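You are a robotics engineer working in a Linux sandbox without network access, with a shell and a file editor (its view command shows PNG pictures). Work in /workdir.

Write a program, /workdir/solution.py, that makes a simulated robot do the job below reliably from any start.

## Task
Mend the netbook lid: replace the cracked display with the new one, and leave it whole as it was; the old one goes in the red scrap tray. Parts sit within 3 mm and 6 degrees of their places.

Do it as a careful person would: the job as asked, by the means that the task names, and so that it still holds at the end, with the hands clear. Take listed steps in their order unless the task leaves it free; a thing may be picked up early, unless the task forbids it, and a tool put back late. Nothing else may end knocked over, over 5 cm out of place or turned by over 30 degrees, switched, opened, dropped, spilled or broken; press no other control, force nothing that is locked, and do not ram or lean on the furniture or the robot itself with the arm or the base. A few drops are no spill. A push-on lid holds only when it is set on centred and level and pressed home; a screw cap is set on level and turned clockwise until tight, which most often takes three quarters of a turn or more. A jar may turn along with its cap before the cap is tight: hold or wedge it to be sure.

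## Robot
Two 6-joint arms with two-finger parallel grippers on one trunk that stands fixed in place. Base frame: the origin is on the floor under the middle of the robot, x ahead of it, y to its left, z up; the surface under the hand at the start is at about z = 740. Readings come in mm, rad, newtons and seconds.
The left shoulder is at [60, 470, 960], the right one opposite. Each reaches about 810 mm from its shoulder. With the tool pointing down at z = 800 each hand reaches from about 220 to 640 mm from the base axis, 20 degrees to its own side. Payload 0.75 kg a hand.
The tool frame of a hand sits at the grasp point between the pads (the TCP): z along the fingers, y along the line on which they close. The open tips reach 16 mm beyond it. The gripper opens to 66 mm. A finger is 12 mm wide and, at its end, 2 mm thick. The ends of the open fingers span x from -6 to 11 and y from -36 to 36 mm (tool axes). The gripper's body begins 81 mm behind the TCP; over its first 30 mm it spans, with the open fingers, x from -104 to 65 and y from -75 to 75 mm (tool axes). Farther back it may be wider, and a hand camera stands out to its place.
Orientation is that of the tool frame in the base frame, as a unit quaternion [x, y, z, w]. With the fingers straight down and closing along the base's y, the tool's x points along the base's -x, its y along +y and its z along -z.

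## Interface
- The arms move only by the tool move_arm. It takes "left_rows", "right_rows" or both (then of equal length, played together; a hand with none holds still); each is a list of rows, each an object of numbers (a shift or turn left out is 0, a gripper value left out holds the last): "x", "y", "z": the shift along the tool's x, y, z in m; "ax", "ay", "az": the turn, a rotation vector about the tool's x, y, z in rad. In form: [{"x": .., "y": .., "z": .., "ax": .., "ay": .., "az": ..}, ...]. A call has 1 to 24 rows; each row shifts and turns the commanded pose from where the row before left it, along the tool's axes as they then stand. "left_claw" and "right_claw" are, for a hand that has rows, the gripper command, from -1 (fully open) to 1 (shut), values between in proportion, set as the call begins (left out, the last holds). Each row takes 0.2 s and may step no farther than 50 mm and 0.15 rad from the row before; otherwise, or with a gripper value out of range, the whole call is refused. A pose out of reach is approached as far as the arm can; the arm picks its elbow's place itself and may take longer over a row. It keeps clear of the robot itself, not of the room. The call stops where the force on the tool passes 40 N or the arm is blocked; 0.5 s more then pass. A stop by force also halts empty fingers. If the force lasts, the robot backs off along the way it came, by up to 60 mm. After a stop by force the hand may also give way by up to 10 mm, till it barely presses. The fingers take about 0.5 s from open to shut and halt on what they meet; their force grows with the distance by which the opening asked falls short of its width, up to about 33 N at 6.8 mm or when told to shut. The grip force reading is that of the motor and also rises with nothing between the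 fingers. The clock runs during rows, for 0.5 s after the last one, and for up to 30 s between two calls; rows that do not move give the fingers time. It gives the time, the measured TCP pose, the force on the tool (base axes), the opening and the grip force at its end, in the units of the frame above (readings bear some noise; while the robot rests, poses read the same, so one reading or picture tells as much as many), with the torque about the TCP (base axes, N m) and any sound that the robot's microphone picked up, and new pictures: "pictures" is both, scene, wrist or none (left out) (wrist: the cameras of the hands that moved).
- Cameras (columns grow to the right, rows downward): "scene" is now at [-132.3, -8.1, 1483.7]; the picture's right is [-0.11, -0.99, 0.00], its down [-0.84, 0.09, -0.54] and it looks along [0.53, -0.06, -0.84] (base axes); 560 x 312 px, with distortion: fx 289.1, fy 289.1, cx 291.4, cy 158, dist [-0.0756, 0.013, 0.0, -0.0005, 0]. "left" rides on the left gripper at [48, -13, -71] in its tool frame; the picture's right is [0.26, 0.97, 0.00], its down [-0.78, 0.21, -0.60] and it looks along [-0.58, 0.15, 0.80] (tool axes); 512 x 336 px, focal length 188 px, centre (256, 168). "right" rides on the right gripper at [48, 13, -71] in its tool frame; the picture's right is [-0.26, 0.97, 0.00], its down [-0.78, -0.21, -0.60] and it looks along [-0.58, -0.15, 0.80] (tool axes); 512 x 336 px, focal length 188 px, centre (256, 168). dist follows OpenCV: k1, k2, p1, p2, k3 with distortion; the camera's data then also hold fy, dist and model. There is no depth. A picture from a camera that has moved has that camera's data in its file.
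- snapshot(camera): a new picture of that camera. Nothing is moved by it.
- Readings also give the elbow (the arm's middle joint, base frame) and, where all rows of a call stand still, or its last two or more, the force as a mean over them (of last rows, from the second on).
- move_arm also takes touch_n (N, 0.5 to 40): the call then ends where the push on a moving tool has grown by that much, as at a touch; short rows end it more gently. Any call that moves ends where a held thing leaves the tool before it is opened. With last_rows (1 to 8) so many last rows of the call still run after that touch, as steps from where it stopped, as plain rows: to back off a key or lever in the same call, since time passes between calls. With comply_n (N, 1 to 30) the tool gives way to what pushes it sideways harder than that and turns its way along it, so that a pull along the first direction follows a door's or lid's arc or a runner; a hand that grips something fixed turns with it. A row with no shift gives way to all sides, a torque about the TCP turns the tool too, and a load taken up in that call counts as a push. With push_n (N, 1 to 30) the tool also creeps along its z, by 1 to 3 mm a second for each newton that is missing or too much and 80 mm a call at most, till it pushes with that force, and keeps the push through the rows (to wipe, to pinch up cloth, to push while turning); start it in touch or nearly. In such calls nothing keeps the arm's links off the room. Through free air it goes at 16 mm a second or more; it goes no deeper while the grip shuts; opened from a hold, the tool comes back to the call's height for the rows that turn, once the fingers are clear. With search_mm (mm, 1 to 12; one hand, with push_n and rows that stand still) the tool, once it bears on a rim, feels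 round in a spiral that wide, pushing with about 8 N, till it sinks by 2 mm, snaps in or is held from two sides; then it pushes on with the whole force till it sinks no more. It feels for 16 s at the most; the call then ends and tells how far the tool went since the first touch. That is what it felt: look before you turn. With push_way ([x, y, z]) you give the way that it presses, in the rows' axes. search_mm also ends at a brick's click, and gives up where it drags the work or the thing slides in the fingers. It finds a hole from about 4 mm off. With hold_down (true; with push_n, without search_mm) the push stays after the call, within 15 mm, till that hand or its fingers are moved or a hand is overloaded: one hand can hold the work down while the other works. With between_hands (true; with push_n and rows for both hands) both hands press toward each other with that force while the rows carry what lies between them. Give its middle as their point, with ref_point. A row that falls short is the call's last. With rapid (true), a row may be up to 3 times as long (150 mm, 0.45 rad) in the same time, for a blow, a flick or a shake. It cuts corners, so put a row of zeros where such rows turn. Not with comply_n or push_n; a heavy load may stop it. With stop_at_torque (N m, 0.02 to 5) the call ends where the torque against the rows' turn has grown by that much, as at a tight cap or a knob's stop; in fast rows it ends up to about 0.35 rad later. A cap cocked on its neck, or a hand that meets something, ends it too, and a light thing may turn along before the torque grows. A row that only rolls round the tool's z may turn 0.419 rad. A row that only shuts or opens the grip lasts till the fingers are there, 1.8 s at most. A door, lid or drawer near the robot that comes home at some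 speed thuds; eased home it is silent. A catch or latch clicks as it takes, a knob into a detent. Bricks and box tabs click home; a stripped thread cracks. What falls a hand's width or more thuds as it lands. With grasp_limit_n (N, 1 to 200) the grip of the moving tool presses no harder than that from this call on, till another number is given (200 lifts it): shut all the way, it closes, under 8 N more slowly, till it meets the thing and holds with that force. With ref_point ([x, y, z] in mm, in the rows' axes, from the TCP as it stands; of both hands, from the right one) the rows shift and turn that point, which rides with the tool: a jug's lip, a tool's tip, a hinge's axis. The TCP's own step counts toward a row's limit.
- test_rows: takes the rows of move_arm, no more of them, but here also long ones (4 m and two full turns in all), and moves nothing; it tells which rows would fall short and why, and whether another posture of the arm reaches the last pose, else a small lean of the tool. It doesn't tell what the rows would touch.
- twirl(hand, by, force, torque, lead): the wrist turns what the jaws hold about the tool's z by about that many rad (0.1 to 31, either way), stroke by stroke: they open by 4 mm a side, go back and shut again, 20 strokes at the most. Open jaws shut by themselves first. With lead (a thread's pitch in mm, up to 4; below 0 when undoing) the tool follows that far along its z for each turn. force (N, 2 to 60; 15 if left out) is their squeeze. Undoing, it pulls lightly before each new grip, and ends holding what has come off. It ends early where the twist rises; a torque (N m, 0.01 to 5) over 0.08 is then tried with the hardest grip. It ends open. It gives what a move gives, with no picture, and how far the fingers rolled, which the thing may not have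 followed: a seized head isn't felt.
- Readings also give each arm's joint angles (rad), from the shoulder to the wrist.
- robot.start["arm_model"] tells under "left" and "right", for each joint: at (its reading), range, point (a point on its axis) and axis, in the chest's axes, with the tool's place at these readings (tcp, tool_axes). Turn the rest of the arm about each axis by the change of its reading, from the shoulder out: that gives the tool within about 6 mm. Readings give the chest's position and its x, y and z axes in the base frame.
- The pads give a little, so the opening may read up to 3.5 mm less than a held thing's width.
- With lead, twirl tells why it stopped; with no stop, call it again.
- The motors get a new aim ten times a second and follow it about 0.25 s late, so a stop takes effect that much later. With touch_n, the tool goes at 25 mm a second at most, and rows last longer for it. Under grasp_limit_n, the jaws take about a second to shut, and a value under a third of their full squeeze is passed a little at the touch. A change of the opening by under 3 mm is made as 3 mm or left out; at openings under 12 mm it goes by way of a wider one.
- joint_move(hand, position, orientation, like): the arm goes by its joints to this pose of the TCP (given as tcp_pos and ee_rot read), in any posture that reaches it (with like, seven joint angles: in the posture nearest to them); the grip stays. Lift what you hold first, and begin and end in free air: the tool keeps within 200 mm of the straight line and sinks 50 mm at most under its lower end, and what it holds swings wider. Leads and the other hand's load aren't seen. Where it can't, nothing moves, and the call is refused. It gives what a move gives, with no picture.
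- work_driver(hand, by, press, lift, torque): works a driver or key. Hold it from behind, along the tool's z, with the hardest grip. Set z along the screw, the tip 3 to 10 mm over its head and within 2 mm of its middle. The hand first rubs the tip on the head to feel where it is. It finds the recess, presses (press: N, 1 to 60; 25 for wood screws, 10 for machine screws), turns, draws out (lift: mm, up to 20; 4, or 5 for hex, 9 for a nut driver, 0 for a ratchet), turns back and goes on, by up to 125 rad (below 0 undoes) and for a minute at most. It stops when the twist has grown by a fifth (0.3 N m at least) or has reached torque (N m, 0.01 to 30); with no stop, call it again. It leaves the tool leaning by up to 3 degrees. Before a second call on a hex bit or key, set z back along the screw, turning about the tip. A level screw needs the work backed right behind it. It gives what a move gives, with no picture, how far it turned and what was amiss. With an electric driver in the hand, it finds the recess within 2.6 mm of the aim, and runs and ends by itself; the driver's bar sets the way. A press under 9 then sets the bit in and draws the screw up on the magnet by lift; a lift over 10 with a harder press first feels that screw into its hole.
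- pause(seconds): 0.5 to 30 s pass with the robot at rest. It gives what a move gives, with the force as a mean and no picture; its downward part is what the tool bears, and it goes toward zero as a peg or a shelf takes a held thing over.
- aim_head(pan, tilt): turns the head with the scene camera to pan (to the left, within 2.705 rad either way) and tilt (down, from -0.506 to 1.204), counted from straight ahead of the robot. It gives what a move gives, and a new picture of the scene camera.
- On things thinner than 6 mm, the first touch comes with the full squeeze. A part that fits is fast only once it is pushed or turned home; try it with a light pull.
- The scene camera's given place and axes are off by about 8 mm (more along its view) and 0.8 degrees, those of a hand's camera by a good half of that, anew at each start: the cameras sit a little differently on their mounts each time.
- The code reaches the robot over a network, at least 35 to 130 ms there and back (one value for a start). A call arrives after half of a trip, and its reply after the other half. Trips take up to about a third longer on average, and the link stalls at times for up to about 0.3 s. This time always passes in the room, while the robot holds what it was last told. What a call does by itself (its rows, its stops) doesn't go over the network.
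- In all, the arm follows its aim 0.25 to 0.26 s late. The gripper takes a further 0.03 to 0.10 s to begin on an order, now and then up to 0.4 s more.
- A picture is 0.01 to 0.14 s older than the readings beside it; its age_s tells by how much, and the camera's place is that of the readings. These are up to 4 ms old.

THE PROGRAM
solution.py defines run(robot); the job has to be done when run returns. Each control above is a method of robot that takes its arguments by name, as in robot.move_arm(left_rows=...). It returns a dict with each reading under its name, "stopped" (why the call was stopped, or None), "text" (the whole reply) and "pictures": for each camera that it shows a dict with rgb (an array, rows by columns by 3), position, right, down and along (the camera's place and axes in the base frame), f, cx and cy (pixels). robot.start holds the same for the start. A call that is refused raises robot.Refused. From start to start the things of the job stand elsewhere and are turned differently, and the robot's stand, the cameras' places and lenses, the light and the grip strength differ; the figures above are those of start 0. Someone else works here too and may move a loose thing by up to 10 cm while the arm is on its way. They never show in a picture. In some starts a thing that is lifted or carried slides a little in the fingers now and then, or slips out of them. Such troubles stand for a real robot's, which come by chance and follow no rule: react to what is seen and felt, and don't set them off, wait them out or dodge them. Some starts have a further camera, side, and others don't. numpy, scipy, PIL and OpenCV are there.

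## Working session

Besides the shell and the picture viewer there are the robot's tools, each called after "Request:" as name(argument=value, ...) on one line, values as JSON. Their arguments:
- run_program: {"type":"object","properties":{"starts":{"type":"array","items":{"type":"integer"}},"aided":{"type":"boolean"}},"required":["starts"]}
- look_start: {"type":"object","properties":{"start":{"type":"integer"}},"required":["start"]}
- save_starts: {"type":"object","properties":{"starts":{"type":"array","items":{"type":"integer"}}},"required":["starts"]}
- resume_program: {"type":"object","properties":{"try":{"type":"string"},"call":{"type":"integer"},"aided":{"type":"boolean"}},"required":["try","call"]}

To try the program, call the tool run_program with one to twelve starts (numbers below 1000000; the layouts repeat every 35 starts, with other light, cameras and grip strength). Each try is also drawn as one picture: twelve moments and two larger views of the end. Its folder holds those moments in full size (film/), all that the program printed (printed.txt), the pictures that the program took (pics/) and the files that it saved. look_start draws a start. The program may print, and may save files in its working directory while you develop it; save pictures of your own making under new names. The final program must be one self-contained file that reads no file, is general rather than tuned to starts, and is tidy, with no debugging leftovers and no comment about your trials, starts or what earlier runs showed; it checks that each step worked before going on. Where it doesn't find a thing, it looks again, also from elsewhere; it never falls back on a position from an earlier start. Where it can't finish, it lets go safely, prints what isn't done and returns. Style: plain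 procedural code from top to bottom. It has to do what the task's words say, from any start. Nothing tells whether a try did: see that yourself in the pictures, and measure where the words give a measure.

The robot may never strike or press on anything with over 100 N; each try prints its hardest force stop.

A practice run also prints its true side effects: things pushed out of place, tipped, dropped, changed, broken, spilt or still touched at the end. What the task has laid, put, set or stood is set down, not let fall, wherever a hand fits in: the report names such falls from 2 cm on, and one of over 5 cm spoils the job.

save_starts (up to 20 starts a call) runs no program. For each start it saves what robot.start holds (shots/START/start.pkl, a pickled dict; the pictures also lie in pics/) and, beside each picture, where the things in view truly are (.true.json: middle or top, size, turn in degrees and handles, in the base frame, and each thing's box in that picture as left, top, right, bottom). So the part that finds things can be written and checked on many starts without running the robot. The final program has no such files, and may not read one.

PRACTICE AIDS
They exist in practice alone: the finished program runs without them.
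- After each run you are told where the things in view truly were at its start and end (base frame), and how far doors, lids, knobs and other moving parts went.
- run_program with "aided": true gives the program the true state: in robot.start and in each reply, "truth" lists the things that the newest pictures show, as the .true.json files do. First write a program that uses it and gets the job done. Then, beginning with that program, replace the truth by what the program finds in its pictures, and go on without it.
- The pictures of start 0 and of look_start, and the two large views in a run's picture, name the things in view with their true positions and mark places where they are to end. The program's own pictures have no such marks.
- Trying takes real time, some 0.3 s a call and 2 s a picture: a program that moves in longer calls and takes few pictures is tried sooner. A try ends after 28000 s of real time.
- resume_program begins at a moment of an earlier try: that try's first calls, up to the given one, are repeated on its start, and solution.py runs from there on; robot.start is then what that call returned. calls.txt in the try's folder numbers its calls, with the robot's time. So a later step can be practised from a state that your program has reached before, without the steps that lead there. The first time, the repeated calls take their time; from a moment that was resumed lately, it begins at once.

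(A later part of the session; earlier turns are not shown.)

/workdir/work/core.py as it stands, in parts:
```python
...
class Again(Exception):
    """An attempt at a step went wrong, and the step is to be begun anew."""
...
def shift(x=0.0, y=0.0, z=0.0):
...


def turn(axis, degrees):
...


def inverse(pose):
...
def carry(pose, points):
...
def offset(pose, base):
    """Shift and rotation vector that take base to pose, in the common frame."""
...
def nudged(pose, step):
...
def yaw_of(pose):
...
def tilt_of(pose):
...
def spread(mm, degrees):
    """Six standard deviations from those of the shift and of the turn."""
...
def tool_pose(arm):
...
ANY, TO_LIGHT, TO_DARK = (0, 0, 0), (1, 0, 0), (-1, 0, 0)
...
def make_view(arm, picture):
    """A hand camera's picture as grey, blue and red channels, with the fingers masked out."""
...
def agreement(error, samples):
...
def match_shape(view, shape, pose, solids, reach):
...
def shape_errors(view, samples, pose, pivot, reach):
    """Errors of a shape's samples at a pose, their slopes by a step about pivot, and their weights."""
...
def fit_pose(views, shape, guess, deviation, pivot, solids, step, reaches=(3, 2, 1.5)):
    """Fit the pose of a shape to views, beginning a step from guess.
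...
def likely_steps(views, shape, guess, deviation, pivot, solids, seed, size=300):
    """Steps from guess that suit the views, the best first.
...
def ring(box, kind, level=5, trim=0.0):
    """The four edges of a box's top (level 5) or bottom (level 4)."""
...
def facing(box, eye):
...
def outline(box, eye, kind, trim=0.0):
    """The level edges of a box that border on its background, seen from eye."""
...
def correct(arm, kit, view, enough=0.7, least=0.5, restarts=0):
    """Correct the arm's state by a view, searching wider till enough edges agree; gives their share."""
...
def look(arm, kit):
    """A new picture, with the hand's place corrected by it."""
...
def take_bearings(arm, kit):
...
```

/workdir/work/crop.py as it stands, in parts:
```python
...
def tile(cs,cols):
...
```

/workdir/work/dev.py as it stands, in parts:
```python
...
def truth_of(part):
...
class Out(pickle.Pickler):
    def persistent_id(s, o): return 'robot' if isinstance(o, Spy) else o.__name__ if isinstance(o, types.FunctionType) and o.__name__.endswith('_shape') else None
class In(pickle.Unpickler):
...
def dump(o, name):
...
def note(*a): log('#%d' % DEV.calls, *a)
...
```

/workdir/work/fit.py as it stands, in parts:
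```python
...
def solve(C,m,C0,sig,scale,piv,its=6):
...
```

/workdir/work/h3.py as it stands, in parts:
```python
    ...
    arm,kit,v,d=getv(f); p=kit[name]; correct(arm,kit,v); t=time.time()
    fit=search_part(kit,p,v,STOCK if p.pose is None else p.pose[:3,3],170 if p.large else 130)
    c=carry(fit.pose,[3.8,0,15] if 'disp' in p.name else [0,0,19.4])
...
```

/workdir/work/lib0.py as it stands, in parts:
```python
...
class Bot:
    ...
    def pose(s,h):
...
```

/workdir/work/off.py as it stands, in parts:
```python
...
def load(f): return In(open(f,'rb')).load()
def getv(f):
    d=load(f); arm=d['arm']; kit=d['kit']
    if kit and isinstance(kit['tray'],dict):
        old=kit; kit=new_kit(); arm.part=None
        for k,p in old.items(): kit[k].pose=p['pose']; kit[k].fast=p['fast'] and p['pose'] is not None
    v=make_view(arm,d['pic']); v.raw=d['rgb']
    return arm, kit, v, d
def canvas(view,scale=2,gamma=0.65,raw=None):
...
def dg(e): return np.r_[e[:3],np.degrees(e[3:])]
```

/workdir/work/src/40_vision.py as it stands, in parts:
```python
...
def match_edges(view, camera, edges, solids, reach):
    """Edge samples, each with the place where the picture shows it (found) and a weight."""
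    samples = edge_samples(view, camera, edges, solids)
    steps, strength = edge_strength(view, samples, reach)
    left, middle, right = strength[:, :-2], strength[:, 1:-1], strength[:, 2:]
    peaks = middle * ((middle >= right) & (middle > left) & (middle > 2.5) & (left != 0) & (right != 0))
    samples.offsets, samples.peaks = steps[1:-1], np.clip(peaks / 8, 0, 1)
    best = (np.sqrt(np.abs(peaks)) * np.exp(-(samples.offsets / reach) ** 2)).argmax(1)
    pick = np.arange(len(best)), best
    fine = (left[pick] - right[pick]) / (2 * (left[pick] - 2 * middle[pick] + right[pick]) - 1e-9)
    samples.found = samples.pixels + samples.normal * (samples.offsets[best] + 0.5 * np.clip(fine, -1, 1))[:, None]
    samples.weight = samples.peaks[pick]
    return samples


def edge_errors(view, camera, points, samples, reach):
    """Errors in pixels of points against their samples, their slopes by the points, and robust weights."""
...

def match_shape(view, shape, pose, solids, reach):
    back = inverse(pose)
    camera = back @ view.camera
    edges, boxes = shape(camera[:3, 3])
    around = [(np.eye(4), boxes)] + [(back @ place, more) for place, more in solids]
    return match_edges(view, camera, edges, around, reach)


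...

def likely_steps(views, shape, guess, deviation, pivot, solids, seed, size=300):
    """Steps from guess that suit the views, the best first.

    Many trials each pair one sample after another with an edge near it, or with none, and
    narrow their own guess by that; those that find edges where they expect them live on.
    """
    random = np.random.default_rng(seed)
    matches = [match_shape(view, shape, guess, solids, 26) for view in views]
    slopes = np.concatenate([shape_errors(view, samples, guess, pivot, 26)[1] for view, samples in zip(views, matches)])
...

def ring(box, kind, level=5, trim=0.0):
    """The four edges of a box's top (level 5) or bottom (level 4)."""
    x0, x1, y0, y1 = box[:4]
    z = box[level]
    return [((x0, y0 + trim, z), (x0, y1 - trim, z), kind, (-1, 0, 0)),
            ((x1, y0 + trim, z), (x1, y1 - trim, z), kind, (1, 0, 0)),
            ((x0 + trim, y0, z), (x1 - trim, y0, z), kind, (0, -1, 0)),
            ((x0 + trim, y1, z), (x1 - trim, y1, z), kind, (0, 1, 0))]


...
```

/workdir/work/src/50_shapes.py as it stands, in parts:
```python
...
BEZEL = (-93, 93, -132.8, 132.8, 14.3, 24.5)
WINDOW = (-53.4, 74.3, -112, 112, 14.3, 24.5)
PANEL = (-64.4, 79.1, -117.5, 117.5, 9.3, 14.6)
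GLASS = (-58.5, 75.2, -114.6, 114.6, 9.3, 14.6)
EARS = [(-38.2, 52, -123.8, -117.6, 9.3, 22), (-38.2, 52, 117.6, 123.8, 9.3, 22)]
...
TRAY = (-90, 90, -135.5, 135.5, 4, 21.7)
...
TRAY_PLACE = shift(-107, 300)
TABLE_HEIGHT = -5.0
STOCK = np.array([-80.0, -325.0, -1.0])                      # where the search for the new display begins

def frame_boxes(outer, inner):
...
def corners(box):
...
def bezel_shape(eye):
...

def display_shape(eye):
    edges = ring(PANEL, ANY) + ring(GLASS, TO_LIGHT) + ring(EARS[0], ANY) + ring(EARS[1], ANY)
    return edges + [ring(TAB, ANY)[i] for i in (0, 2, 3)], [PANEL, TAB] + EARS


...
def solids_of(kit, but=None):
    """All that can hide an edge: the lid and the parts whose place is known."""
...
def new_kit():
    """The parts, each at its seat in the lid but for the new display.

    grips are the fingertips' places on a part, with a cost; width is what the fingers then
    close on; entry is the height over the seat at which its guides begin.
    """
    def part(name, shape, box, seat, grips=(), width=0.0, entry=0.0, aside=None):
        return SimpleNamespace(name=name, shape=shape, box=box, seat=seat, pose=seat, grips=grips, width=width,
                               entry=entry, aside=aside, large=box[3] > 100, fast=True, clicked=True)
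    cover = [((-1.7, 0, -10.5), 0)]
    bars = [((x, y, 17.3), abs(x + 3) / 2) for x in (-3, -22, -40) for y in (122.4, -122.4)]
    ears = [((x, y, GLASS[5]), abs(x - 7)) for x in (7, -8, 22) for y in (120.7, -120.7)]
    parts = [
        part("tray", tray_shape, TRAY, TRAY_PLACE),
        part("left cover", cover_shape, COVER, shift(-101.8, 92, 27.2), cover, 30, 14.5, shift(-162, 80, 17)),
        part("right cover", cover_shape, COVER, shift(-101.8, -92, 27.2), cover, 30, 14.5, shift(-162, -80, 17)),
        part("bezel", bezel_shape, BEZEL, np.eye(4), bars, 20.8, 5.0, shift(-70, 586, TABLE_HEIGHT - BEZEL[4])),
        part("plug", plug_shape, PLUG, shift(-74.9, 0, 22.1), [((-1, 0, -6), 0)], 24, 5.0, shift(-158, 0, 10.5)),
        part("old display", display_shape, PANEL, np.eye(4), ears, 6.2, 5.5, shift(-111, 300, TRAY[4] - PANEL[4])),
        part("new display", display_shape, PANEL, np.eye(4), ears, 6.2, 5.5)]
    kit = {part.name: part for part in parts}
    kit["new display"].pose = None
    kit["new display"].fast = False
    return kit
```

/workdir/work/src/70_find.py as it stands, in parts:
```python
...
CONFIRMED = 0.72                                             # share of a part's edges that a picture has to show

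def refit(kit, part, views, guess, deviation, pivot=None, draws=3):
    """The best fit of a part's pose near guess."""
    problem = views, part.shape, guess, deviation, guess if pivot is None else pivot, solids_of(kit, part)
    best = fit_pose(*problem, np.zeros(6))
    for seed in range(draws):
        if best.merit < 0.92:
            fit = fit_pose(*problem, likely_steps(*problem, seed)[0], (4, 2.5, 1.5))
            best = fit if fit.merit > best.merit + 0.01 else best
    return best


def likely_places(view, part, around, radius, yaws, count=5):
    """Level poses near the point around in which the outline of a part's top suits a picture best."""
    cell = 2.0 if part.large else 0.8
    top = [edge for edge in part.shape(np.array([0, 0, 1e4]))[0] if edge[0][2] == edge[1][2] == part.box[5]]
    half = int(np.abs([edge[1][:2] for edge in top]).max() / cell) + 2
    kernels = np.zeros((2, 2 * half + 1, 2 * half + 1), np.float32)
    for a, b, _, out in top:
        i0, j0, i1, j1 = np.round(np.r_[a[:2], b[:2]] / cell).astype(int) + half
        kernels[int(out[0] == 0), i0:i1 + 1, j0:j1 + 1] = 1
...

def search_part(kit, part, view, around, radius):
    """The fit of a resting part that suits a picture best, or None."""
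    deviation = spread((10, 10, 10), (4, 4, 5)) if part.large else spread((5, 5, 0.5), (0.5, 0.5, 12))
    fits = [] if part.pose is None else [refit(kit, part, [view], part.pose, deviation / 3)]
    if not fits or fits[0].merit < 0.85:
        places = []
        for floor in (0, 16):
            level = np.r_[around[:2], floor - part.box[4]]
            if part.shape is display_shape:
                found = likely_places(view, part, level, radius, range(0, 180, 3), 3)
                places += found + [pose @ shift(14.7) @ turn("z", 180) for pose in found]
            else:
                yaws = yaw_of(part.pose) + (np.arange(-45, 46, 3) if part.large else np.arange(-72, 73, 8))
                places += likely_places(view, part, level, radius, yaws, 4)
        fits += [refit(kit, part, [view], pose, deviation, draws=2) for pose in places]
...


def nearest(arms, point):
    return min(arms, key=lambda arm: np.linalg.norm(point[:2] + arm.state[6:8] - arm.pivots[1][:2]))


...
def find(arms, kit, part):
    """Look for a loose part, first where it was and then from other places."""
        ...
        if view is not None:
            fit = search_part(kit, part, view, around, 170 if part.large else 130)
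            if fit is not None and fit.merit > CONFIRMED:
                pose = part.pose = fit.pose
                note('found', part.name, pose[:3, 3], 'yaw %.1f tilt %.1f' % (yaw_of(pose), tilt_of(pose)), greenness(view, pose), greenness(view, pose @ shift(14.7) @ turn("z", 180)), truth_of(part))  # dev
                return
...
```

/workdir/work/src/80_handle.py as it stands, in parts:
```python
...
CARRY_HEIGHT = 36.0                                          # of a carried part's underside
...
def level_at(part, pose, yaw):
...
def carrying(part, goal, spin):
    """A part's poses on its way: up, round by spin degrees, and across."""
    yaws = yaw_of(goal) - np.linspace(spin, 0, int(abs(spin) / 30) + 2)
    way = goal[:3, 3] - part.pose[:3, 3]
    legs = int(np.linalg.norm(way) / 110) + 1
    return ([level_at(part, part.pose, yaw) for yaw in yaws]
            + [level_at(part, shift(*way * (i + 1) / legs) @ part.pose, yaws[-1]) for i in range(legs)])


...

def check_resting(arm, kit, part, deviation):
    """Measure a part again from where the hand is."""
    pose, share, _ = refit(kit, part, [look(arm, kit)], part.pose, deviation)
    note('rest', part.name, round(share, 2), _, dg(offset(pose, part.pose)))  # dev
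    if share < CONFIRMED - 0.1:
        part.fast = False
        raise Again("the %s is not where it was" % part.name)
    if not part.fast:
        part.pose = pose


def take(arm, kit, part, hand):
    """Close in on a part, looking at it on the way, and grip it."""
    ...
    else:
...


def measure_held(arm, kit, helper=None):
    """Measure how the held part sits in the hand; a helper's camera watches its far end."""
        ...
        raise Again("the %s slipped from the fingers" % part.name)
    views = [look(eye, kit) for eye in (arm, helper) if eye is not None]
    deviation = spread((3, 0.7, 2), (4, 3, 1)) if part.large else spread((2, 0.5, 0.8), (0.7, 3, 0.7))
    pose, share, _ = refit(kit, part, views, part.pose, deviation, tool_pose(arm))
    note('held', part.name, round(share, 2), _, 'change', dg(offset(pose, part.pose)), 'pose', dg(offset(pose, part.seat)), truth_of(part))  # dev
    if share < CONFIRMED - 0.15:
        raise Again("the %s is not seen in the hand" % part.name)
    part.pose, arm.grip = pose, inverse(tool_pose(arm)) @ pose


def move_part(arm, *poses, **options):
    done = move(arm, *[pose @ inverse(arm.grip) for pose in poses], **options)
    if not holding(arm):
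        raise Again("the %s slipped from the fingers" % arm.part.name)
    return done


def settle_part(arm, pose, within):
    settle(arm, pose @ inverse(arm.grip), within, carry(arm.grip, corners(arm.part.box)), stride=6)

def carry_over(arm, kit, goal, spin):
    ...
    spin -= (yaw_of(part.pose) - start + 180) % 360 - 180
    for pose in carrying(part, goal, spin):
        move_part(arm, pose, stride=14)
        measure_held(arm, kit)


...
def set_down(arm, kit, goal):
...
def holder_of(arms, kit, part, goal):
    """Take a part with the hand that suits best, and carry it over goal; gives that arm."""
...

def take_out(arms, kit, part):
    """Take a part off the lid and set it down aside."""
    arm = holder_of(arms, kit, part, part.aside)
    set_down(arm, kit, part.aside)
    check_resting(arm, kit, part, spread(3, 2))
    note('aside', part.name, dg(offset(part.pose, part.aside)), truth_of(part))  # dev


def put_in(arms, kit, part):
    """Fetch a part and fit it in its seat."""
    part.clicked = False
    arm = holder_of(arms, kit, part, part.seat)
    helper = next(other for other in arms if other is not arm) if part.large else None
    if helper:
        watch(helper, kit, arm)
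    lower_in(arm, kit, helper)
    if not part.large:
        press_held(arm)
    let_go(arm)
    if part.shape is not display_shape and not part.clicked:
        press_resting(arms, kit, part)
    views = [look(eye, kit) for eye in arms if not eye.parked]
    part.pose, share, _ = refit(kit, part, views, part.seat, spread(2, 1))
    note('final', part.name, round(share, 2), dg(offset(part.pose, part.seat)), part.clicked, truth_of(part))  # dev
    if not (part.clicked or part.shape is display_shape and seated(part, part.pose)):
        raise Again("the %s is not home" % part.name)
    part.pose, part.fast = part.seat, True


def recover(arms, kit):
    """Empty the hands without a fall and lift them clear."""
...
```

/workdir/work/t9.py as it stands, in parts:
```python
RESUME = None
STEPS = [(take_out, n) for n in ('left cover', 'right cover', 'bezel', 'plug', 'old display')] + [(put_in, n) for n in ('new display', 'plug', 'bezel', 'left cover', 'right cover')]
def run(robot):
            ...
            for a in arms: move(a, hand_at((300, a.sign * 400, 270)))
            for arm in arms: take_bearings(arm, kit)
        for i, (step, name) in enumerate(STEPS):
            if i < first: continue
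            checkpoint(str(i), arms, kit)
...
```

View /workdir/work/a.png

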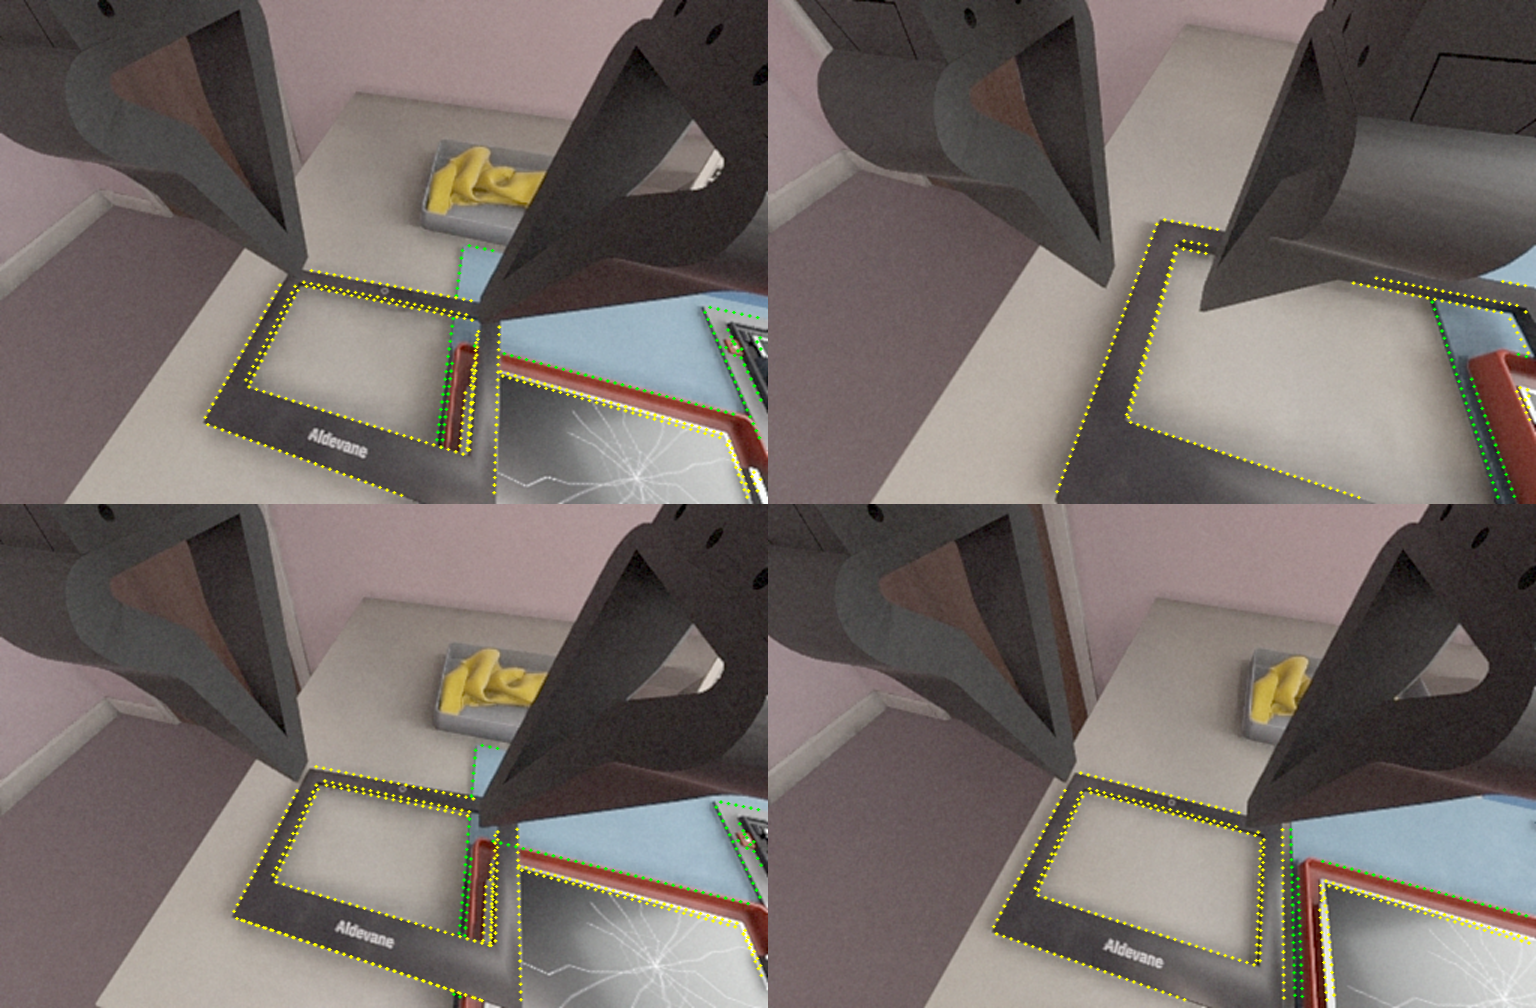

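```bash
cd /workdir/work; python3 - <<'E'
p='src/70_find.py'; s=open(p).read()
a=s.index('def search_part'); b=s.index('def nearest')
s=s[:a]+'''def search_part(kit, part, view, around):
    """The fit of a resting part that suits a picture best, or None."""
    fits = [] if part.pose is None else [refit(kit, part, [view], part.pose, part.freedom / 3)]
    if not fits or fits[0].merit < 0.85:
        places, radius = [], 170 if part.large else 130
        for floor in (4,) if part.name == "tray" else (0, 16):
            level = np.r_[around[:2], floor - part.box[4]]
            if part.shape is display_shape:
                found = likely_places(view, part, level, radius, range(0, 180, 3), 3)
                places += found + [pose @ shift(14.7) @ turn("z", 180) for pose in found]
            else:
                yaws = yaw_of(part.pose) + (np.arange(-45, 46, 3) if part.large else np.arange(-72, 73, 8))
                places += likely_places(view, part, level, radius, yaws, 4)
        fits += [refit(kit, part, [view], pose, part.freedom, draws=2) for pose in places]
    note('search', part.name, ' '.join('%.2f/%d' % (f.merit, f.count) for f in fits))  # dev
    fits = sorted((fit for fit in fits if fit.count > (50 if part.large else 12)), key=lambda fit: -fit.merit)
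    fits = [refit(kit, part, [view], fit.pose, part.freedom / 2) for fit in fits[:3]]
    return max((fit for fit in fits if fit.merit > CONFIRMED), key=lambda fit: fit.merit, default=None)


'''+s[b:]
s=s.replace('''search_part(kit, part, view, around, 170 if part.large else 130)
            if fit is not None and fit.merit > CONFIRMED:''','''search_part(kit, part, view, around)
            if fit is not None:''')
s=s.replace("""'yaw %.1f tilt %.1f' % (yaw_of(pose), tilt_of(pose)), greenness""","""'%.2f yaw %.1f tilt %.1f' % (fit.merit, yaw_of(pose), tilt_of(pose)), greenness""")
open(p,'w').write(s)

p='src/50_shapes.py'; s=open(p).read()
s=s.replace('''        return SimpleNamespace(name=name, shape=shape, box=box, seat=seat, pose=seat, grips=grips, width=width,
                               entry=entry, aside=aside, large=box[3] > 100, fast=True, clicked=True)''','''        large = box[3] > 100
        freedom = spread(10, (4, 4, 5)) if large and grips else spread((7, 7, 0.5), (0.5, 0.5, 10))
        return SimpleNamespace(name=name, shape=shape, box=box, seat=seat, pose=seat, grips=grips, width=width,
                               entry=entry, aside=aside, large=large, freedom=freedom, fast=True, clicked=True)''')
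s=s.replace("ears, 6.2, 5.5, shift(-111, 300, TRAY[4] - PANEL[4]))","ears, 6.2, 5.5)")
s=s.replace("TABLE_HEIGHT = -5.0\n","IN_TRAY = shift(-4, 0, TRAY[4] - PANEL[4])\nTABLE_HEIGHT = -5.0\n")
open(p,'w').write(s)

p='src/80_handle.py'; s=open(p).read()
a=s.index('def check_resting'); b=s.index('def take(')
s=s[:a]+'''def check_resting(arm, kit, part, deviation):
    """Measure a part again from where the hand is."""
    fit = refit(kit, part, [look(arm, kit)], part.pose, deviation)
    note('rest', part.name, '%.2f' % fit.share, fit.count, dg(offset(fit.pose, part.pose)), truth_of(part))  # dev
    if fit.share < CONFIRMED - 0.12:
        part.fast = False
        raise Again("the %s is not where it was" % part.name)
    if not part.fast:
        part.pose = fit.pose


'''+s[b:]
a=s.index("    views = [look(eye, kit) for eye in (arm, helper)"); b=s.index('def move_part')
s=s[:a]+'''    views = [look(eye, kit) for eye in (arm, helper) if eye is not None]
    pads = tool_pose(arm) @ shift(3, 0, 12)
    if part.large:
        steady, slid = spread((0.7, 0.5, 0.7), (3, 1.5 if helper else 0.7, 0.7)), spread((5, 0.7, 3), (6, 6, 1.5))
    else:
        steady, slid = spread((1, 0.4, 0.6), (0.7, 2, 0.7)), spread((4, 0.5, 3), (1, 10, 1))
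    fit = refit(kit, part, views, part.pose, steady, pads)
    if fit.merit < 0.8:
        other = refit(kit, part, views, part.pose, slid, pads)
        note('  wide %.2f steady %.2f' % (other.merit, fit.merit))  # dev
        fit = other if other.merit > fit.merit + 0.1 else fit
    note('held', part.name, '%.2f' % fit.share, fit.count, 'gap', arm.gap, 'change', dg(offset(fit.pose, part.pose)), 'pose', dg(offset(fit.pose, part.seat)), truth_of(part))  # dev
    if fit.share < CONFIRMED - 0.17:
        raise Again("the %s is not seen in the hand" % part.name)
    part.pose, arm.grip = fit.pose, inverse(tool_pose(arm)) @ fit.pose


'''+s[b:]
s=s.replace('''    for pose in carrying(part, goal, spin):
        move_part(arm, pose, stride=14)
        measure_held(arm, kit)
''','''    for pose in carrying(part, goal, spin)[int(part.pose[2, 3] > CARRY_HEIGHT - part.box[4] - 5):]:
        move_part(arm, pose, stride=14)
        measure_held(arm, kit)
''')
s=s.replace('''    yaws = yaw_of(goal) - np.linspace(spin, 0, int(abs(spin) / 30) + 2)
''','''    yaws = yaw_of(goal) - np.linspace(spin, 0, int(abs(spin) / 45 + 0.9) + 1)
''').replace("level_at(part, shift(*way * (i + 1) / legs) @ part.pose, yaws[-1])","level_at(part, shift(*way * (i + 1) / legs) @ part.pose, yaw_of(goal))")
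a=s.index('def take_out'); b=s.index('def put_in')
s=s[:a]+'''def take_out(arms, kit, part):
    """Take a part off the lid and set it down aside."""
    arm = holder_of(arms, kit, part, part.aside)
    set_down(arm, kit, part.aside)
    check_resting(arm, kit, part, part.freedom / 3)


def in_tray(kit, part):
    inside = carry(inverse(kit["tray"].pose) @ part.pose, corners(part.box))
    note('in tray', inside.round(1).tolist())  # dev
    return (np.abs(inside[:, :2]) < (TRAY[1], TRAY[3])).all() and inside[:, 2].max() < TRAY[4] + 9


def scrap(arms, kit, part):
    """Lay the old display in the scrap tray."""
    tray = kit["tray"]
    find(arms, kit, tray)
    if not part.fast:
        find(arms, kit, part)
        if in_tray(kit, part):
            return
    arm = holder_of(arms, kit, part, tray.pose @ IN_TRAY)
    check_resting(arm, kit, tray, tray.freedom / 3)
    set_down(arm, kit, tray.pose @ IN_TRAY)
    check_resting(arm, kit, part, part.freedom / 3)
    if not in_tray(kit, part):
        raise Again("the old display does not lie in the tray")


'''+s[b:]
s=s.replace('''    part.pose, share, _ = refit(kit, part, views, part.seat, spread(2, 1))
    note('final', part.name, round(share, 2),''','''    fit = refit(kit, part, views, part.seat, spread(2, 1))
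    part.pose = fit.pose
    note('final', part.name, '%.2f' % fit.share,''')
open(p,'w').write(s)
p='t9.py'; s=open(p).read()
s=s.replace("'plug', 'old display')] +","'plug')] + [(scrap, 'old display')] +").replace("take_bearings(arm, kit)\n","take_bearings(arm, kit)\n            kit['tray'].fast = False\n")
open(p,'w').write(s)
p='off.py'; s=open(p).read()
s=s.replace("    v=make_view(arm,d['pic'])","    for k,p in (kit or {}).items():\n        for a,b in vars(new_kit()[k]).items():\n            if a=='freedom' or not hasattr(p,a): setattr(p,a,b)\n    v=make_view(arm,d['pic'])")
open(p,'w').write(s)
E
./mk.sh t9.py; sed -i 's/,170 if p.large else 130//' h3.py; python3 h3.py tray ../runs/020_start0/v0188l.pkl; python3 h3.py 'new display' ../runs/020_start0/v0215r.pkl ../runs/020_start1/v0196r.pkl  ../runs/020_start2/v0184r.pkl ../runs/020_start3/v0188r.pkl
```

```text
    search tray 0.97/92
v0188l.pkl 0.97 91 c [-107.3  303.7   19.3] yaw -0.1 tilt 0.0 [([386.0, 301.0, 756.0], 0.0, 0)] 0.1s
    search new display 0.64/156 0.67/168 0.61/154 0.61/150 0.51/127 0.41/104 0.45/117 0.55/137 0.53/136 0.45/116 0.73/187 0.51/140
v0215r.pkl 0.89 223 c [ -91.2 -381.8   11.1] yaw -18.7 tilt 4.6 [([402.0, -381.0, 759.0], -19.0, 5)] 9.2s
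    search new display 0.68/143 0.71/155 0.55/120 0.62/132 0.48/107 0.86/191 0.59/127 0.71/157 0.49/102 0.68/146 0.74/157 0.53/114
v0196r.pkl 0.87 191 c [-123.1 -338.7   11.9] yaw -177.3 tilt 0.8 [([371.0, -339.0, 759.0], -177.0, 0)] 8.2s
    search new display 0.57/118 0.49/111 0.65/134 0.66/138 0.28/64 0.75/150 0.55/110 0.62/118 0.36/83 0.65/137 0.73/148 0.64/137
v0184r.pkl 0.78 154 c [ -78.5 -320.5    5. ] yaw -92.4 tilt 3.4 [([415.0, -220.0, 757.0], -92.0, 4)] 8.7s
    search new display 0.85/208 0.58/142 0.41/48 0.67/162 0.55/132 0.41/51 0.65/163 0.45/113 0.41/52 0.69/168 0.51/124 0.42/52
v0188r.pkl 0.85 207 c [ -96.8 -379.9    7.8] yaw 1.5 tilt 3.4 [([397.0, -380.0, 759.0], 1.0, 6)] 9.1s
```

```bash
cd /workdir/work; cat > bench.py <<'E'
from off import *
import time, core
cases=[('new display','020_start0/v0215r'),('new display','020_start1/v0196r'),('new display','020_start2/v0184r'),('new display','020_start3/v0188r'),('bezel','020_start2/v0292l'),('bezel','020_start2/v0300l'),('old display','020_start0/v0188l'),('new display','020_start0/v0218r')]
C=[]
for name,f in cases:
    arm,kit,v,d=getv('../runs/%s.pkl'%f); p=kit[name]; correct(arm,kit,v)
    key={'old display':'crack'}.get(name,name); t=[t for t in d['truth'] if key in t['name'] and 'centre' in t][0]
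    o=np.array([493,100 if 'start2' in f else 0,745.]); g=shift(*(np.array(t['centre'])-o))@turn('z',t['yaw']+90)@shift(*([-4,0,-15] if 'disp' in name else [0,0,-19]))
    best=None
    for i in range(10):
        fit=refit(kit,p,[v],g if best is None or i%2 else best.pose,spread(3,(4,4,1)),draws=1+i%3*2)
        fit=fit_pose([v],p.shape,fit.pose,spread(5,3),fit.pose,solids_of(kit,p),np.zeros(6))
        if best is None or fit.share>best.share: best=fit
    print(name,f,'%.2f'%best.share,best.count,(best.pose[:3,3]-g[:3,3]).round(1),'tilt %.1f'%tilt_of(best.pose),t['tilt'])
    C.append((name,f,best.pose,best.share))
pickle.dump(C,open('bench.pkl','wb'))
E
python3 bench.py
cat > bench2.py <<'E'
from off import *
import time, core
C=[]
for name,f,pose,share in pickle.load(open('bench.pkl','rb')):
    arm,kit,v,d=getv('../runs/%s.pkl'%f); correct(arm,kit,v); C.append((kit,kit[name],v,pose,share))
def old(kit,p,v,g,dev):
    pr=[v],p.shape,g,dev,g,solids_of(kit,p),np.zeros(6)
    return max((fit_pose(*pr,r) for r in ((7,4.5,3,2,1.5),(14,9,6,4,2.5,1.5))),key=lambda f:f.merit)
def run(name,alg,n=6):
    rng=np.random.default_rng(1); out=[]; t=time.time()
    for kit,p,v,pose,share in C:
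        ok=0
        for i in range(n):
            g=nudged(pose,rng.normal(size=6)*spread(6,(3,3,2.5))); f=alg(kit,p,v,g,p.freedom)
            ok+=f.share>share-0.04
        out.append(ok)
    print(name,out,sum(out),'%.2fs'%((time.time()-t)/n/len(C)))
if __name__=='__main__':
    run('old',old); run('smc1',lambda kit,p,v,g,dev: refit(kit,p,[v],g,dev,draws=1)); run('smc3',lambda kit,p,v,g,dev: refit(kit,p,[v],g,dev,draws=3))
E
python3 bench2.py
```

```text
new display 020_start0/v0215r 0.90 225 [-0.3 -0.1 -2.3] tilt 5.2 5
new display 020_start1/v0196r 0.88 192 [-1.2  0.1 -2.1] tilt 0.9 0
new display 020_start2/v0184r 0.74 148 [ 0.1 -2.6 -1.7] tilt 3.3 4
new display 020_start3/v0188r 0.84 206 [-0.1  0.8 -1.3] tilt 6.3 6
bezel 020_start2/v0292l 0.91 211 [ 1.  -1.9 -4. ] tilt 6.2 6
bezel 020_start2/v0300l 0.92 240 [ 1.7 -2.3 -4.2] tilt 5.9 6
old display 020_start0/v0188l 1.00 227 [ 0.7 -0.  -0.7] tilt 0.2 0
new display 020_start0/v0218r 0.88 147 [-1.7 -0.4  1.8] tilt 6.2 5
old [np.int64(1), np.int64(2), np.int64(2), np.int64(3), np.int64(6), np.int64(3), np.int64(3), np.int64(2)] 22 0.08s
smc1 [np.int64(0), np.int64(2), np.int64(2), np.int64(2), np.int64(2), np.int64(1), np.int64(2), np.int64(0)] 11 0.12s
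smc3 [np.int64(0), np.int64(3), np.int64(3), np.int64(2), np.int64(2), np.int64(1), np.int64(2), np.int64(2)] 15 0.31s
```

```bash
cd /workdir/work; cat > ag.py <<'E'
from off import *
def agree_im(v,kit,p,pose,raw,scale=3,pad=12,size=(760,500)):
    s=match_shape(v,p.shape,pose,solids_of(kit,p),1.5); e=shape_errors(v,s,pose,pose,1.5)[0]; ok=agreement(e,s)
    lo=np.maximum(s.pixels.min(0)-pad,0); hi=np.minimum(s.pixels.max(0)+pad,[512,336]); scale=min(size[0]/(hi-lo)[0],size[1]/(hi-lo)[1],10)
    im=canvas(v,scale,.65,raw)
    for u,k in zip((s.pixels+.5)*scale,ok): cv2.circle(im,(int(u[0]*8),int(u[1]*8)),9,(0,255,0) if k else (0,0,255),-1,cv2.LINE_AA,3)
    a,b=(lo*scale).astype(int),(hi*scale).astype(int); out=np.zeros((size[1]+2,size[0]+2,3),np.uint8); c=im[a[1]:b[1],a[0]:b[0]][::-1,::-1]; out[:c.shape[0],:c.shape[1]]=c
    return out
if __name__=='__main__':
    ims=[]
    for name,f,pose,share in pickle.load(open('bench.pkl','rb'))[:4]:
        arm,kit,v,d=getv('../runs/%s.pkl'%f); correct(arm,kit,v); ims.append(agree_im(v,kit,kit[name],pose,d['rgb']))
    cv2.imwrite('a.png',tile(ims,2))
E
python3 ag.py
```

```text
(no output)
```

View /workdir/work/a.png

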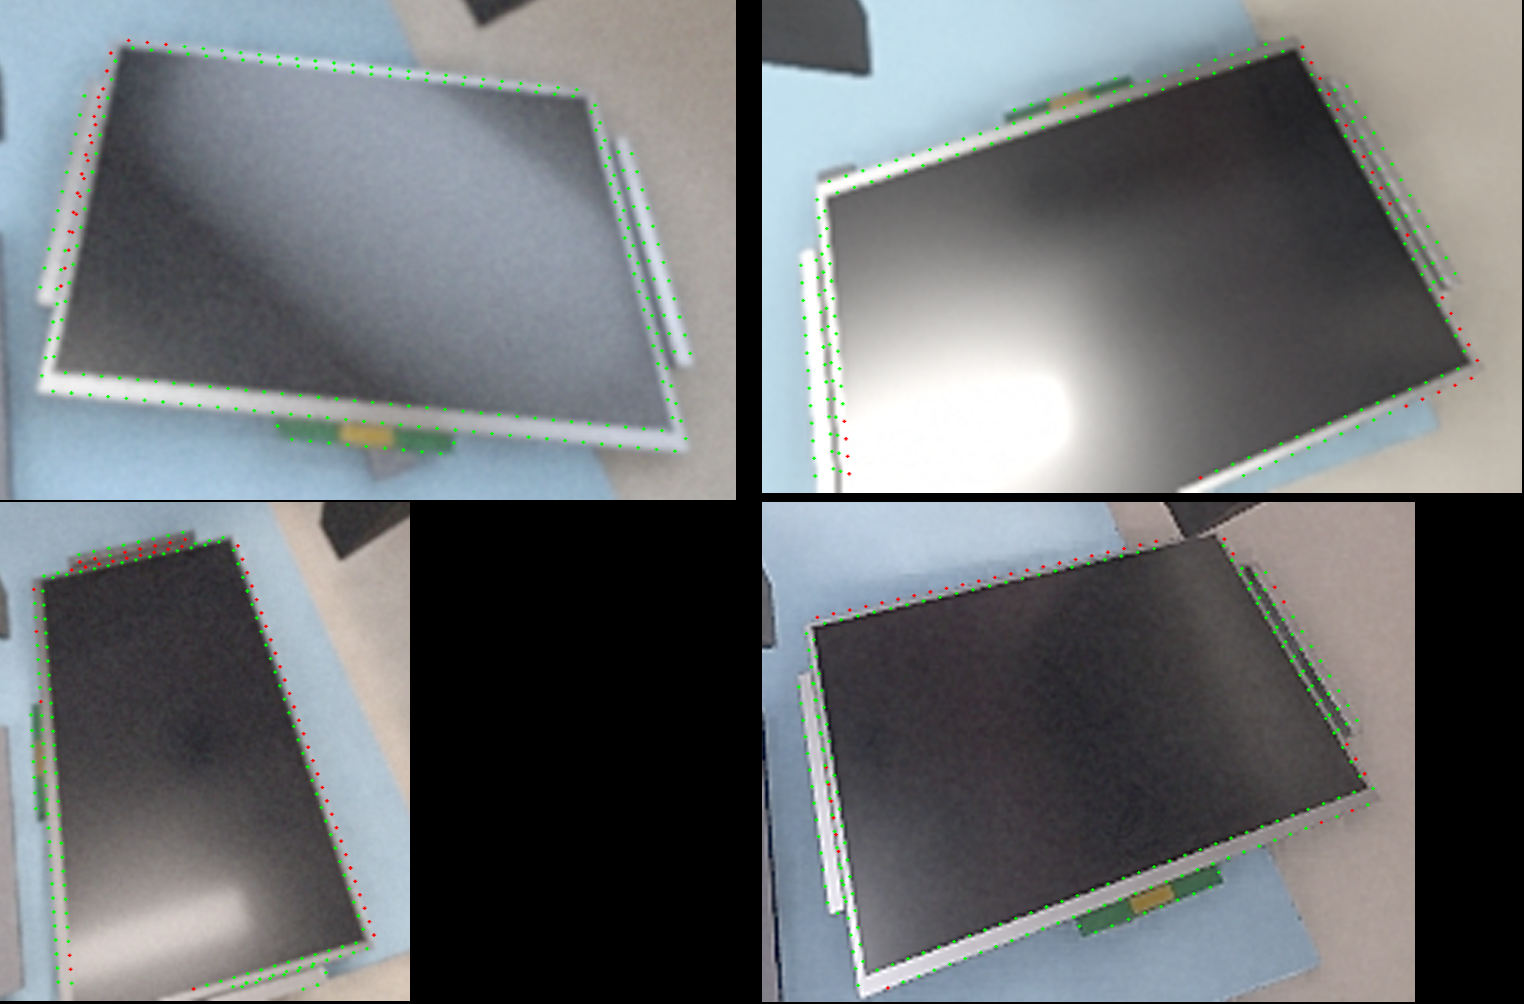

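```bash
cd /workdir/work; cat > bench3.py <<'E'
from bench2 import *
def rough_display(eye): return ring(GLASS,TO_LIGHT), display_shape(eye)[1]
def rough_bezel(eye):
    inner=[(a,b,TO_DARK,o) for a,b,k,o in [bot if not near else top for top,bot,near in zip(ring(WINDOW,ANY),ring(WINDOW,ANY,4),facing(WINDOW,eye))]]
    return outline(BEZEL,eye,TO_LIGHT)+inner, bezel_shape(eye)[1]
def rs(p): return rough_bezel if p.name=='bezel' else rough_display
def step_of(fit,g): return offset(fit.pose,g)
def a1(kit,p,v,g,dev,reaches=(24,14,8,4,2)):
    so=solids_of(kit,p); f=fit_pose([v],rs(p),g,dev,g,so,np.zeros(6),reaches)
    return fit_pose([v],p.shape,g,dev,g,so,step_of(f,g),(2,1.5))
def a2(kit,p,v,g,dev,n=1):
    so=solids_of(kit,p); out=[]
    for seed in range(n):
        st=likely_steps([v],rs(p),g,dev,g,so,seed)[0]
        f=fit_pose([v],rs(p),g,dev,g,so,st,(6,3,2))
        out.append(fit_pose([v],p.shape,g,dev,g,so,step_of(f,g),(2,1.5)))
    return max(out,key=lambda f:f.merit)
if __name__=='__main__':
    np.set_printoptions(legacy='1.25')
    run('rough c2f',a1); run('rough smc',a2); run('rough smc3',lambda *a:a2(*a,n=3))
E
python3 bench3.py
```

```text
rough c2f [2, 6, 6, 5, 6, 4, 6, 5] 40 0.04s
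rough smc [2, 2, 2, 3, 4, 3, 3, 4] 23 0.07s
rough smc3 [4, 4, 5, 6, 4, 5, 6, 5] 39 0.27s
```

```bash
cd /workdir/work; cp src/40_vision.py old_vision_smc.py; python3 - <<'E'
p='src/40_vision.py'; s=open(p).read()
a=s.index('def likely_steps'); b=s.index('def ring(')
s=s[:a]+s[b:]
s=s.replace('''    samples.offsets, samples.peaks = steps[1:-1], np.clip(peaks / 8, 0, 1)
''','').replace("samples.offsets","steps[1:-1]").replace("samples.peaks[pick]","np.clip(peaks[pick] / 8, 0, 1)")
a=s.index('def match_shape'); b=s.index('def ring(')
s=s[:a]+'''def fit_pose(views, shape, guess, deviation, pivot, solids, step, reaches):
    """Fit the pose of a shape to views, beginning a step from guess.

    shape(eye) gives its edges and boxes; deviation tells how far it may have shifted and turned
    from guess, in the frame pivot. The fit tells the share and number of its visible edge samples
    that the pictures confirm, and a merit that counts an unlikely pose down.
    """
    axes = np.kron(np.eye(2), pivot[:3, :3])
    information = axes @ np.diag(1 / deviation ** 2) @ axes.T
    moved, relative = nudged(pivot, step), inverse(pivot) @ guess
    for reach in reaches:
        matches, back = [], inverse(moved @ relative)
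        for view in views:
            camera = back @ view.camera
            edges, boxes = shape(camera[:3, 3])
            around = [(np.eye(4), boxes)] + [(back @ place, more) for place, more in solids]
            matches.append(match_edges(view, camera, edges, around, reach))
        for _ in range(3):
            total, gradient, good = information, information @ offset(moved, pivot), []
            for view, samples in zip(views, matches):
                points = carry(moved @ relative, samples.points)
                error, slope, weight = edge_errors(view, view.camera, points, samples, reach)
                jacobian = np.c_[slope, np.cross(points - moved[:3, 3], slope)]
                total = total + jacobian.T @ (jacobian * weight[:, None])
                gradient = gradient + jacobian.T @ (weight * error)
                good += list(agreement(error, samples))
            moved = nudged(moved, -np.linalg.solve(total, gradient))
    step, share = offset(moved, pivot), sum(good) / max(12, len(good))
    return SimpleNamespace(pose=moved @ relative, step=step, share=share, count=sum(good),
                           merit=share - 0.004 * step @ information @ step)


'''+s[b:]
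open(p,'w').write(s)
p='src/70_find.py'; s=open(p).read()
a=s.index('def refit'); b=s.index('def likely_places')
s=s[:a]+'''def refit(kit, part, views, guess, deviation, pivot=None, draws=6):
    """The best fit of a part's pose near guess. Its plainest edges lead the way from farther off."""
    pivot = guess if pivot is None else pivot
    problem = guess, deviation, pivot, solids_of(kit, part)
    best = fit_pose(views, part.shape, *problem, np.zeros(6), (3, 2, 1.5))
    steps = np.random.default_rng(0).normal(size=(draws, 6)) * deviation @ np.kron(np.eye(2), pivot[:3, :3].T)
    for index, step in enumerate(steps):
        if best.merit < 0.92:
            rough = fit_pose(views, part.sketch, *problem, step * (index > 1), (24, 14, 8, 4, 2)[min(index, 2):])
            fit = fit_pose(views, part.shape, *problem, rough.step, (2.5, 1.5))
            best = fit if fit.merit > best.merit + 0.01 else best
    return best


'''+s[b:]
open(p,'w').write(s)
p='src/50_shapes.py'; s=open(p).read()
s=s.replace('''def display_shape(eye):''','''def bezel_sketch(eye):
    inner = zip(ring(WINDOW, TO_DARK), ring(WINDOW, TO_DARK, 4), facing(WINDOW, eye))
    edges = outline(BEZEL, eye, TO_LIGHT) + [top if near else bottom for top, bottom, near in inner]
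    return edges, frame_boxes(BEZEL, WINDOW)


def display_sketch(eye):
    return ring(GLASS, TO_LIGHT), [PANEL] + EARS


def display_shape(eye):''')
s=s.replace('''        return SimpleNamespace(name=name, shape=shape, box=box,''','''        sketch = {bezel_shape: bezel_sketch, display_shape: display_sketch}.get(shape, shape)
        return SimpleNamespace(name=name, shape=shape, sketch=sketch, box=box,''')
open(p,'w').write(s)
p='dev.py'; s=open(p).read()
s=s.replace("o.__name__.endswith('_shape')","o.__name__.endswith(('_shape', '_sketch'))")
open(p,'w').write(s)
E
./mk.sh t9.py; cat > bench3.py <<'E'
from bench2 import *
np.set_printoptions(legacy='1.25')
for n in (1,2,6): run('draws %d'%n,lambda kit,p,v,g,dev: refit(kit,p,[v],g,dev,draws=n))
E
python3 bench3.py; python3 h3.py 'new display' ../runs/020_start0/v0215r.pkl ../runs/020_start1/v0196r.pkl  ../runs/020_start2/v0184r.pkl ../runs/020_start3/v0188r.pkl;python3 h3.py bezel ../runs/020_start2/v029[26]l.pkl ../runs/020_start2/v0300l.pkl; python3 h2.py '../runs/020_start0/v0[12]*.pkl' display | cut -c1-30,70-
```

```text
draws 1 [2, 6, 6, 6, 6, 3, 5, 5] 39 0.07s
draws 2 [3, 6, 6, 6, 6, 3, 5, 5] 40 0.06s
draws 6 [5, 6, 6, 6, 6, 3, 5, 5] 42 0.13s
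    search new display 0.72/175 0.71/175 0.70/174 0.87/218 0.87/219 0.86/218 0.58/148 0.57/146 0.58/149 0.72/184 0.71/184 0.71/184
v0215r.pkl 0.88 221 c [ -91.4 -382.5   10.6] yaw -18.7 tilt 4.8 [([402.0, -381.0, 759.0], -19.0, 5)] 3.9s
    search new display 0.70/146 0.86/189 0.69/146 0.87/191 0.69/146 0.87/192 0.64/134 0.70/154 0.66/139 0.68/147 0.62/132 0.67/146
v0196r.pkl 0.88 192 c [-123.1 -338.6   11.8] yaw -177.4 tilt 0.9 [([371.0, -339.0, 759.0], -177.0, 0)] 4.8s
    search new display 0.63/127 0.62/128 0.62/127 0.74/149 0.72/148 0.74/150 0.62/127 0.62/127 0.61/127 0.72/146 0.72/146 0.72/148
v0184r.pkl 0.74 148 c [ -77.6 -321.6   10.5] yaw -92.0 tilt 3.2 [([415.0, -220.0, 757.0], -92.0, 4)] 5.3s
    search new display 0.85/208 0.60/149 0.35/42 0.67/162 0.76/189 0.35/42 0.73/183 0.61/152 0.41/52 0.62/153 0.73/184 0.42/52
v0188r.pkl 0.87 214 c [ -96.7 -380.     8.3] yaw 1.5 tilt 3.7 [([397.0, -380.0, 759.0], 1.0, 6)] 5.1s
    search bezel 0.41/102 0.91/212 0.76/169 0.90/212 0.90/212 0.90/213 0.90/212 0.73/162 0.89/211
v0292l.pkl 0.91 211 c [-60.9 527.2  12.2] yaw -0.0 tilt 6.1 [([431.0, 627.0, 761.0], 0.0, 6)] 4.3s
    search bezel 0.45/82 0.79/163 0.77/161 0.51/115 0.67/141 0.51/117 0.90/168 0.87/164 0.90/172
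v0296l.pkl 0.91 170 c [-61.4 524.8  15. ] yaw 0.0 tilt 6.4 [([431.0, 627.0, 761.0], 0.0, 6)] 2.7s
    search bezel 0.36/87 0.87/227 0.87/230 0.86/227 0.87/230 0.87/227 0.85/228 0.86/228 0.85/226
v0300l.pkl 0.89 229 c [-60.2 527.3  11.7] yaw -0.1 tilt 6.1 [([431.0, 627.0, 761.0], 0.0, 6)] 2.7s

v0168l.pkl old display 0.81 10 c [  4.1  -0.3 778.7] tilt 2.0 [ 2.   -0.13] [([498.0, 0.0, 778.0], 0.0, 2)]
v0170l.pkl old display 0.92 12 c [  5.1  -0.  782.4] tilt 3.3 [2.4 2.3] [([499.0, 0.0, 781.0], 0.0, 4)]
v0172l.pkl old display 0.89 11 c [  6.   -0.4 784.1] tilt 4.6 [2.73 3.66] [([499.0, 0.0, 783.0], 1.0, 5)]
v0174l.pkl old display 0.90 11 c [-32.4  99.  784.6] tilt 5.6 [2.6  4.95] [([461.0, 99.0, 784.0], 1.0, 6)]
v0176l.pkl old display 0.84 10 c [-69.3 196.9 783.2] tilt 7.7 [2.55 7.26] [([425.0, 197.0, 784.0], 1.0, 8)]
v0178l.pkl old display 0.89 11 c [-104.6  296.6  785.3] tilt 8.3 [2.14 8.01] [([390.0, 297.0, 787.0], 1.0, 8)]

v0199l.pkl old display 0.74 96c [-103.5  295.7  781.2] tilt 5.5 [ 5.47 -0.2 ] [([387.0, 296.0, 785.0], 0.0, 3)]
v0201l.pkl old display 0.80 10 c [-104.9  296.9  784. ] tilt 2.6 [ 2.46 -0.74] [([386.0, 298.0, 788.0], 1.0, 1)]
v0203l.pkl old display 0.80 10 c [-104.2  298.1  783.2] tilt 2.0 [ 1.99 -0.22] [([387.0, 300.0, 787.0], 0.0, 0)]
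v0205l.pkl old display 0.81 10 c [-105.2  298.7  785.4] tilt 1.7 [ 1.73 -0.06] [([386.0, 300.0, 789.0], 0.0, 1)]

v0226r.pkl new display 0.87 10 c [ -92.7 -381.4  797.1] tilt 4.1 [4.09 0.44] [([401.0, -380.0, 797.0], -18.0, 4)]
v0228r.pkl new display 0.83 10 c [ -93.8 -379.5  786.6] tilt 1.5 [-1.43 -0.27] [([400.0, -378.0, 787.0], -18.0, 2)]
v0230r.pkl new display 0.85 10 c [ -93.  -379.3  783.8] tilt 1.1 [-1.11 -0.24] [([401.0, -378.0, 784.0], 0.0, 1)]
v0232r.pkl new display 0.88 10 c [ -70.3 -283.1  783.7] tilt 1.6 [-1.6  -0.25] [([423.0, -283.0, 784.0], 0.0, 2)]
v0234r.pkl new display 0.90 11 c [ -45.  -192.6  784.3] tilt 1.5 [-1.44  0.33] [([448.0, -192.0, 784.0], 0.0, 1)]
v0236r.pkl new display 0.85 10 c [-20.7 -98.6 780.8] tilt 2.9 [-2.83  0.76] [([473.0, -98.0, 785.0], 0.0, 1)]
v0238r.pkl new display 0.81 10 c [  3.4  -1.7 779.6] tilt 3.0 [-2.97  0.66] [([496.0, -2.0, 783.0], 0.0, 1)]
v0243r.pkl new display 0.87 10 c [  3.7   0.2 778.4] tilt 0.9 [-0.3   0.81] [([497.0, 0.0, 776.0], 0.0, 1)]
v0250r.pkl new display 0.97 11 c [  4.6  -0.2 763.5] tilt 1.5 [0.88 1.27] [([497.0, 0.0, 762.0], 0.0, 1)]
```

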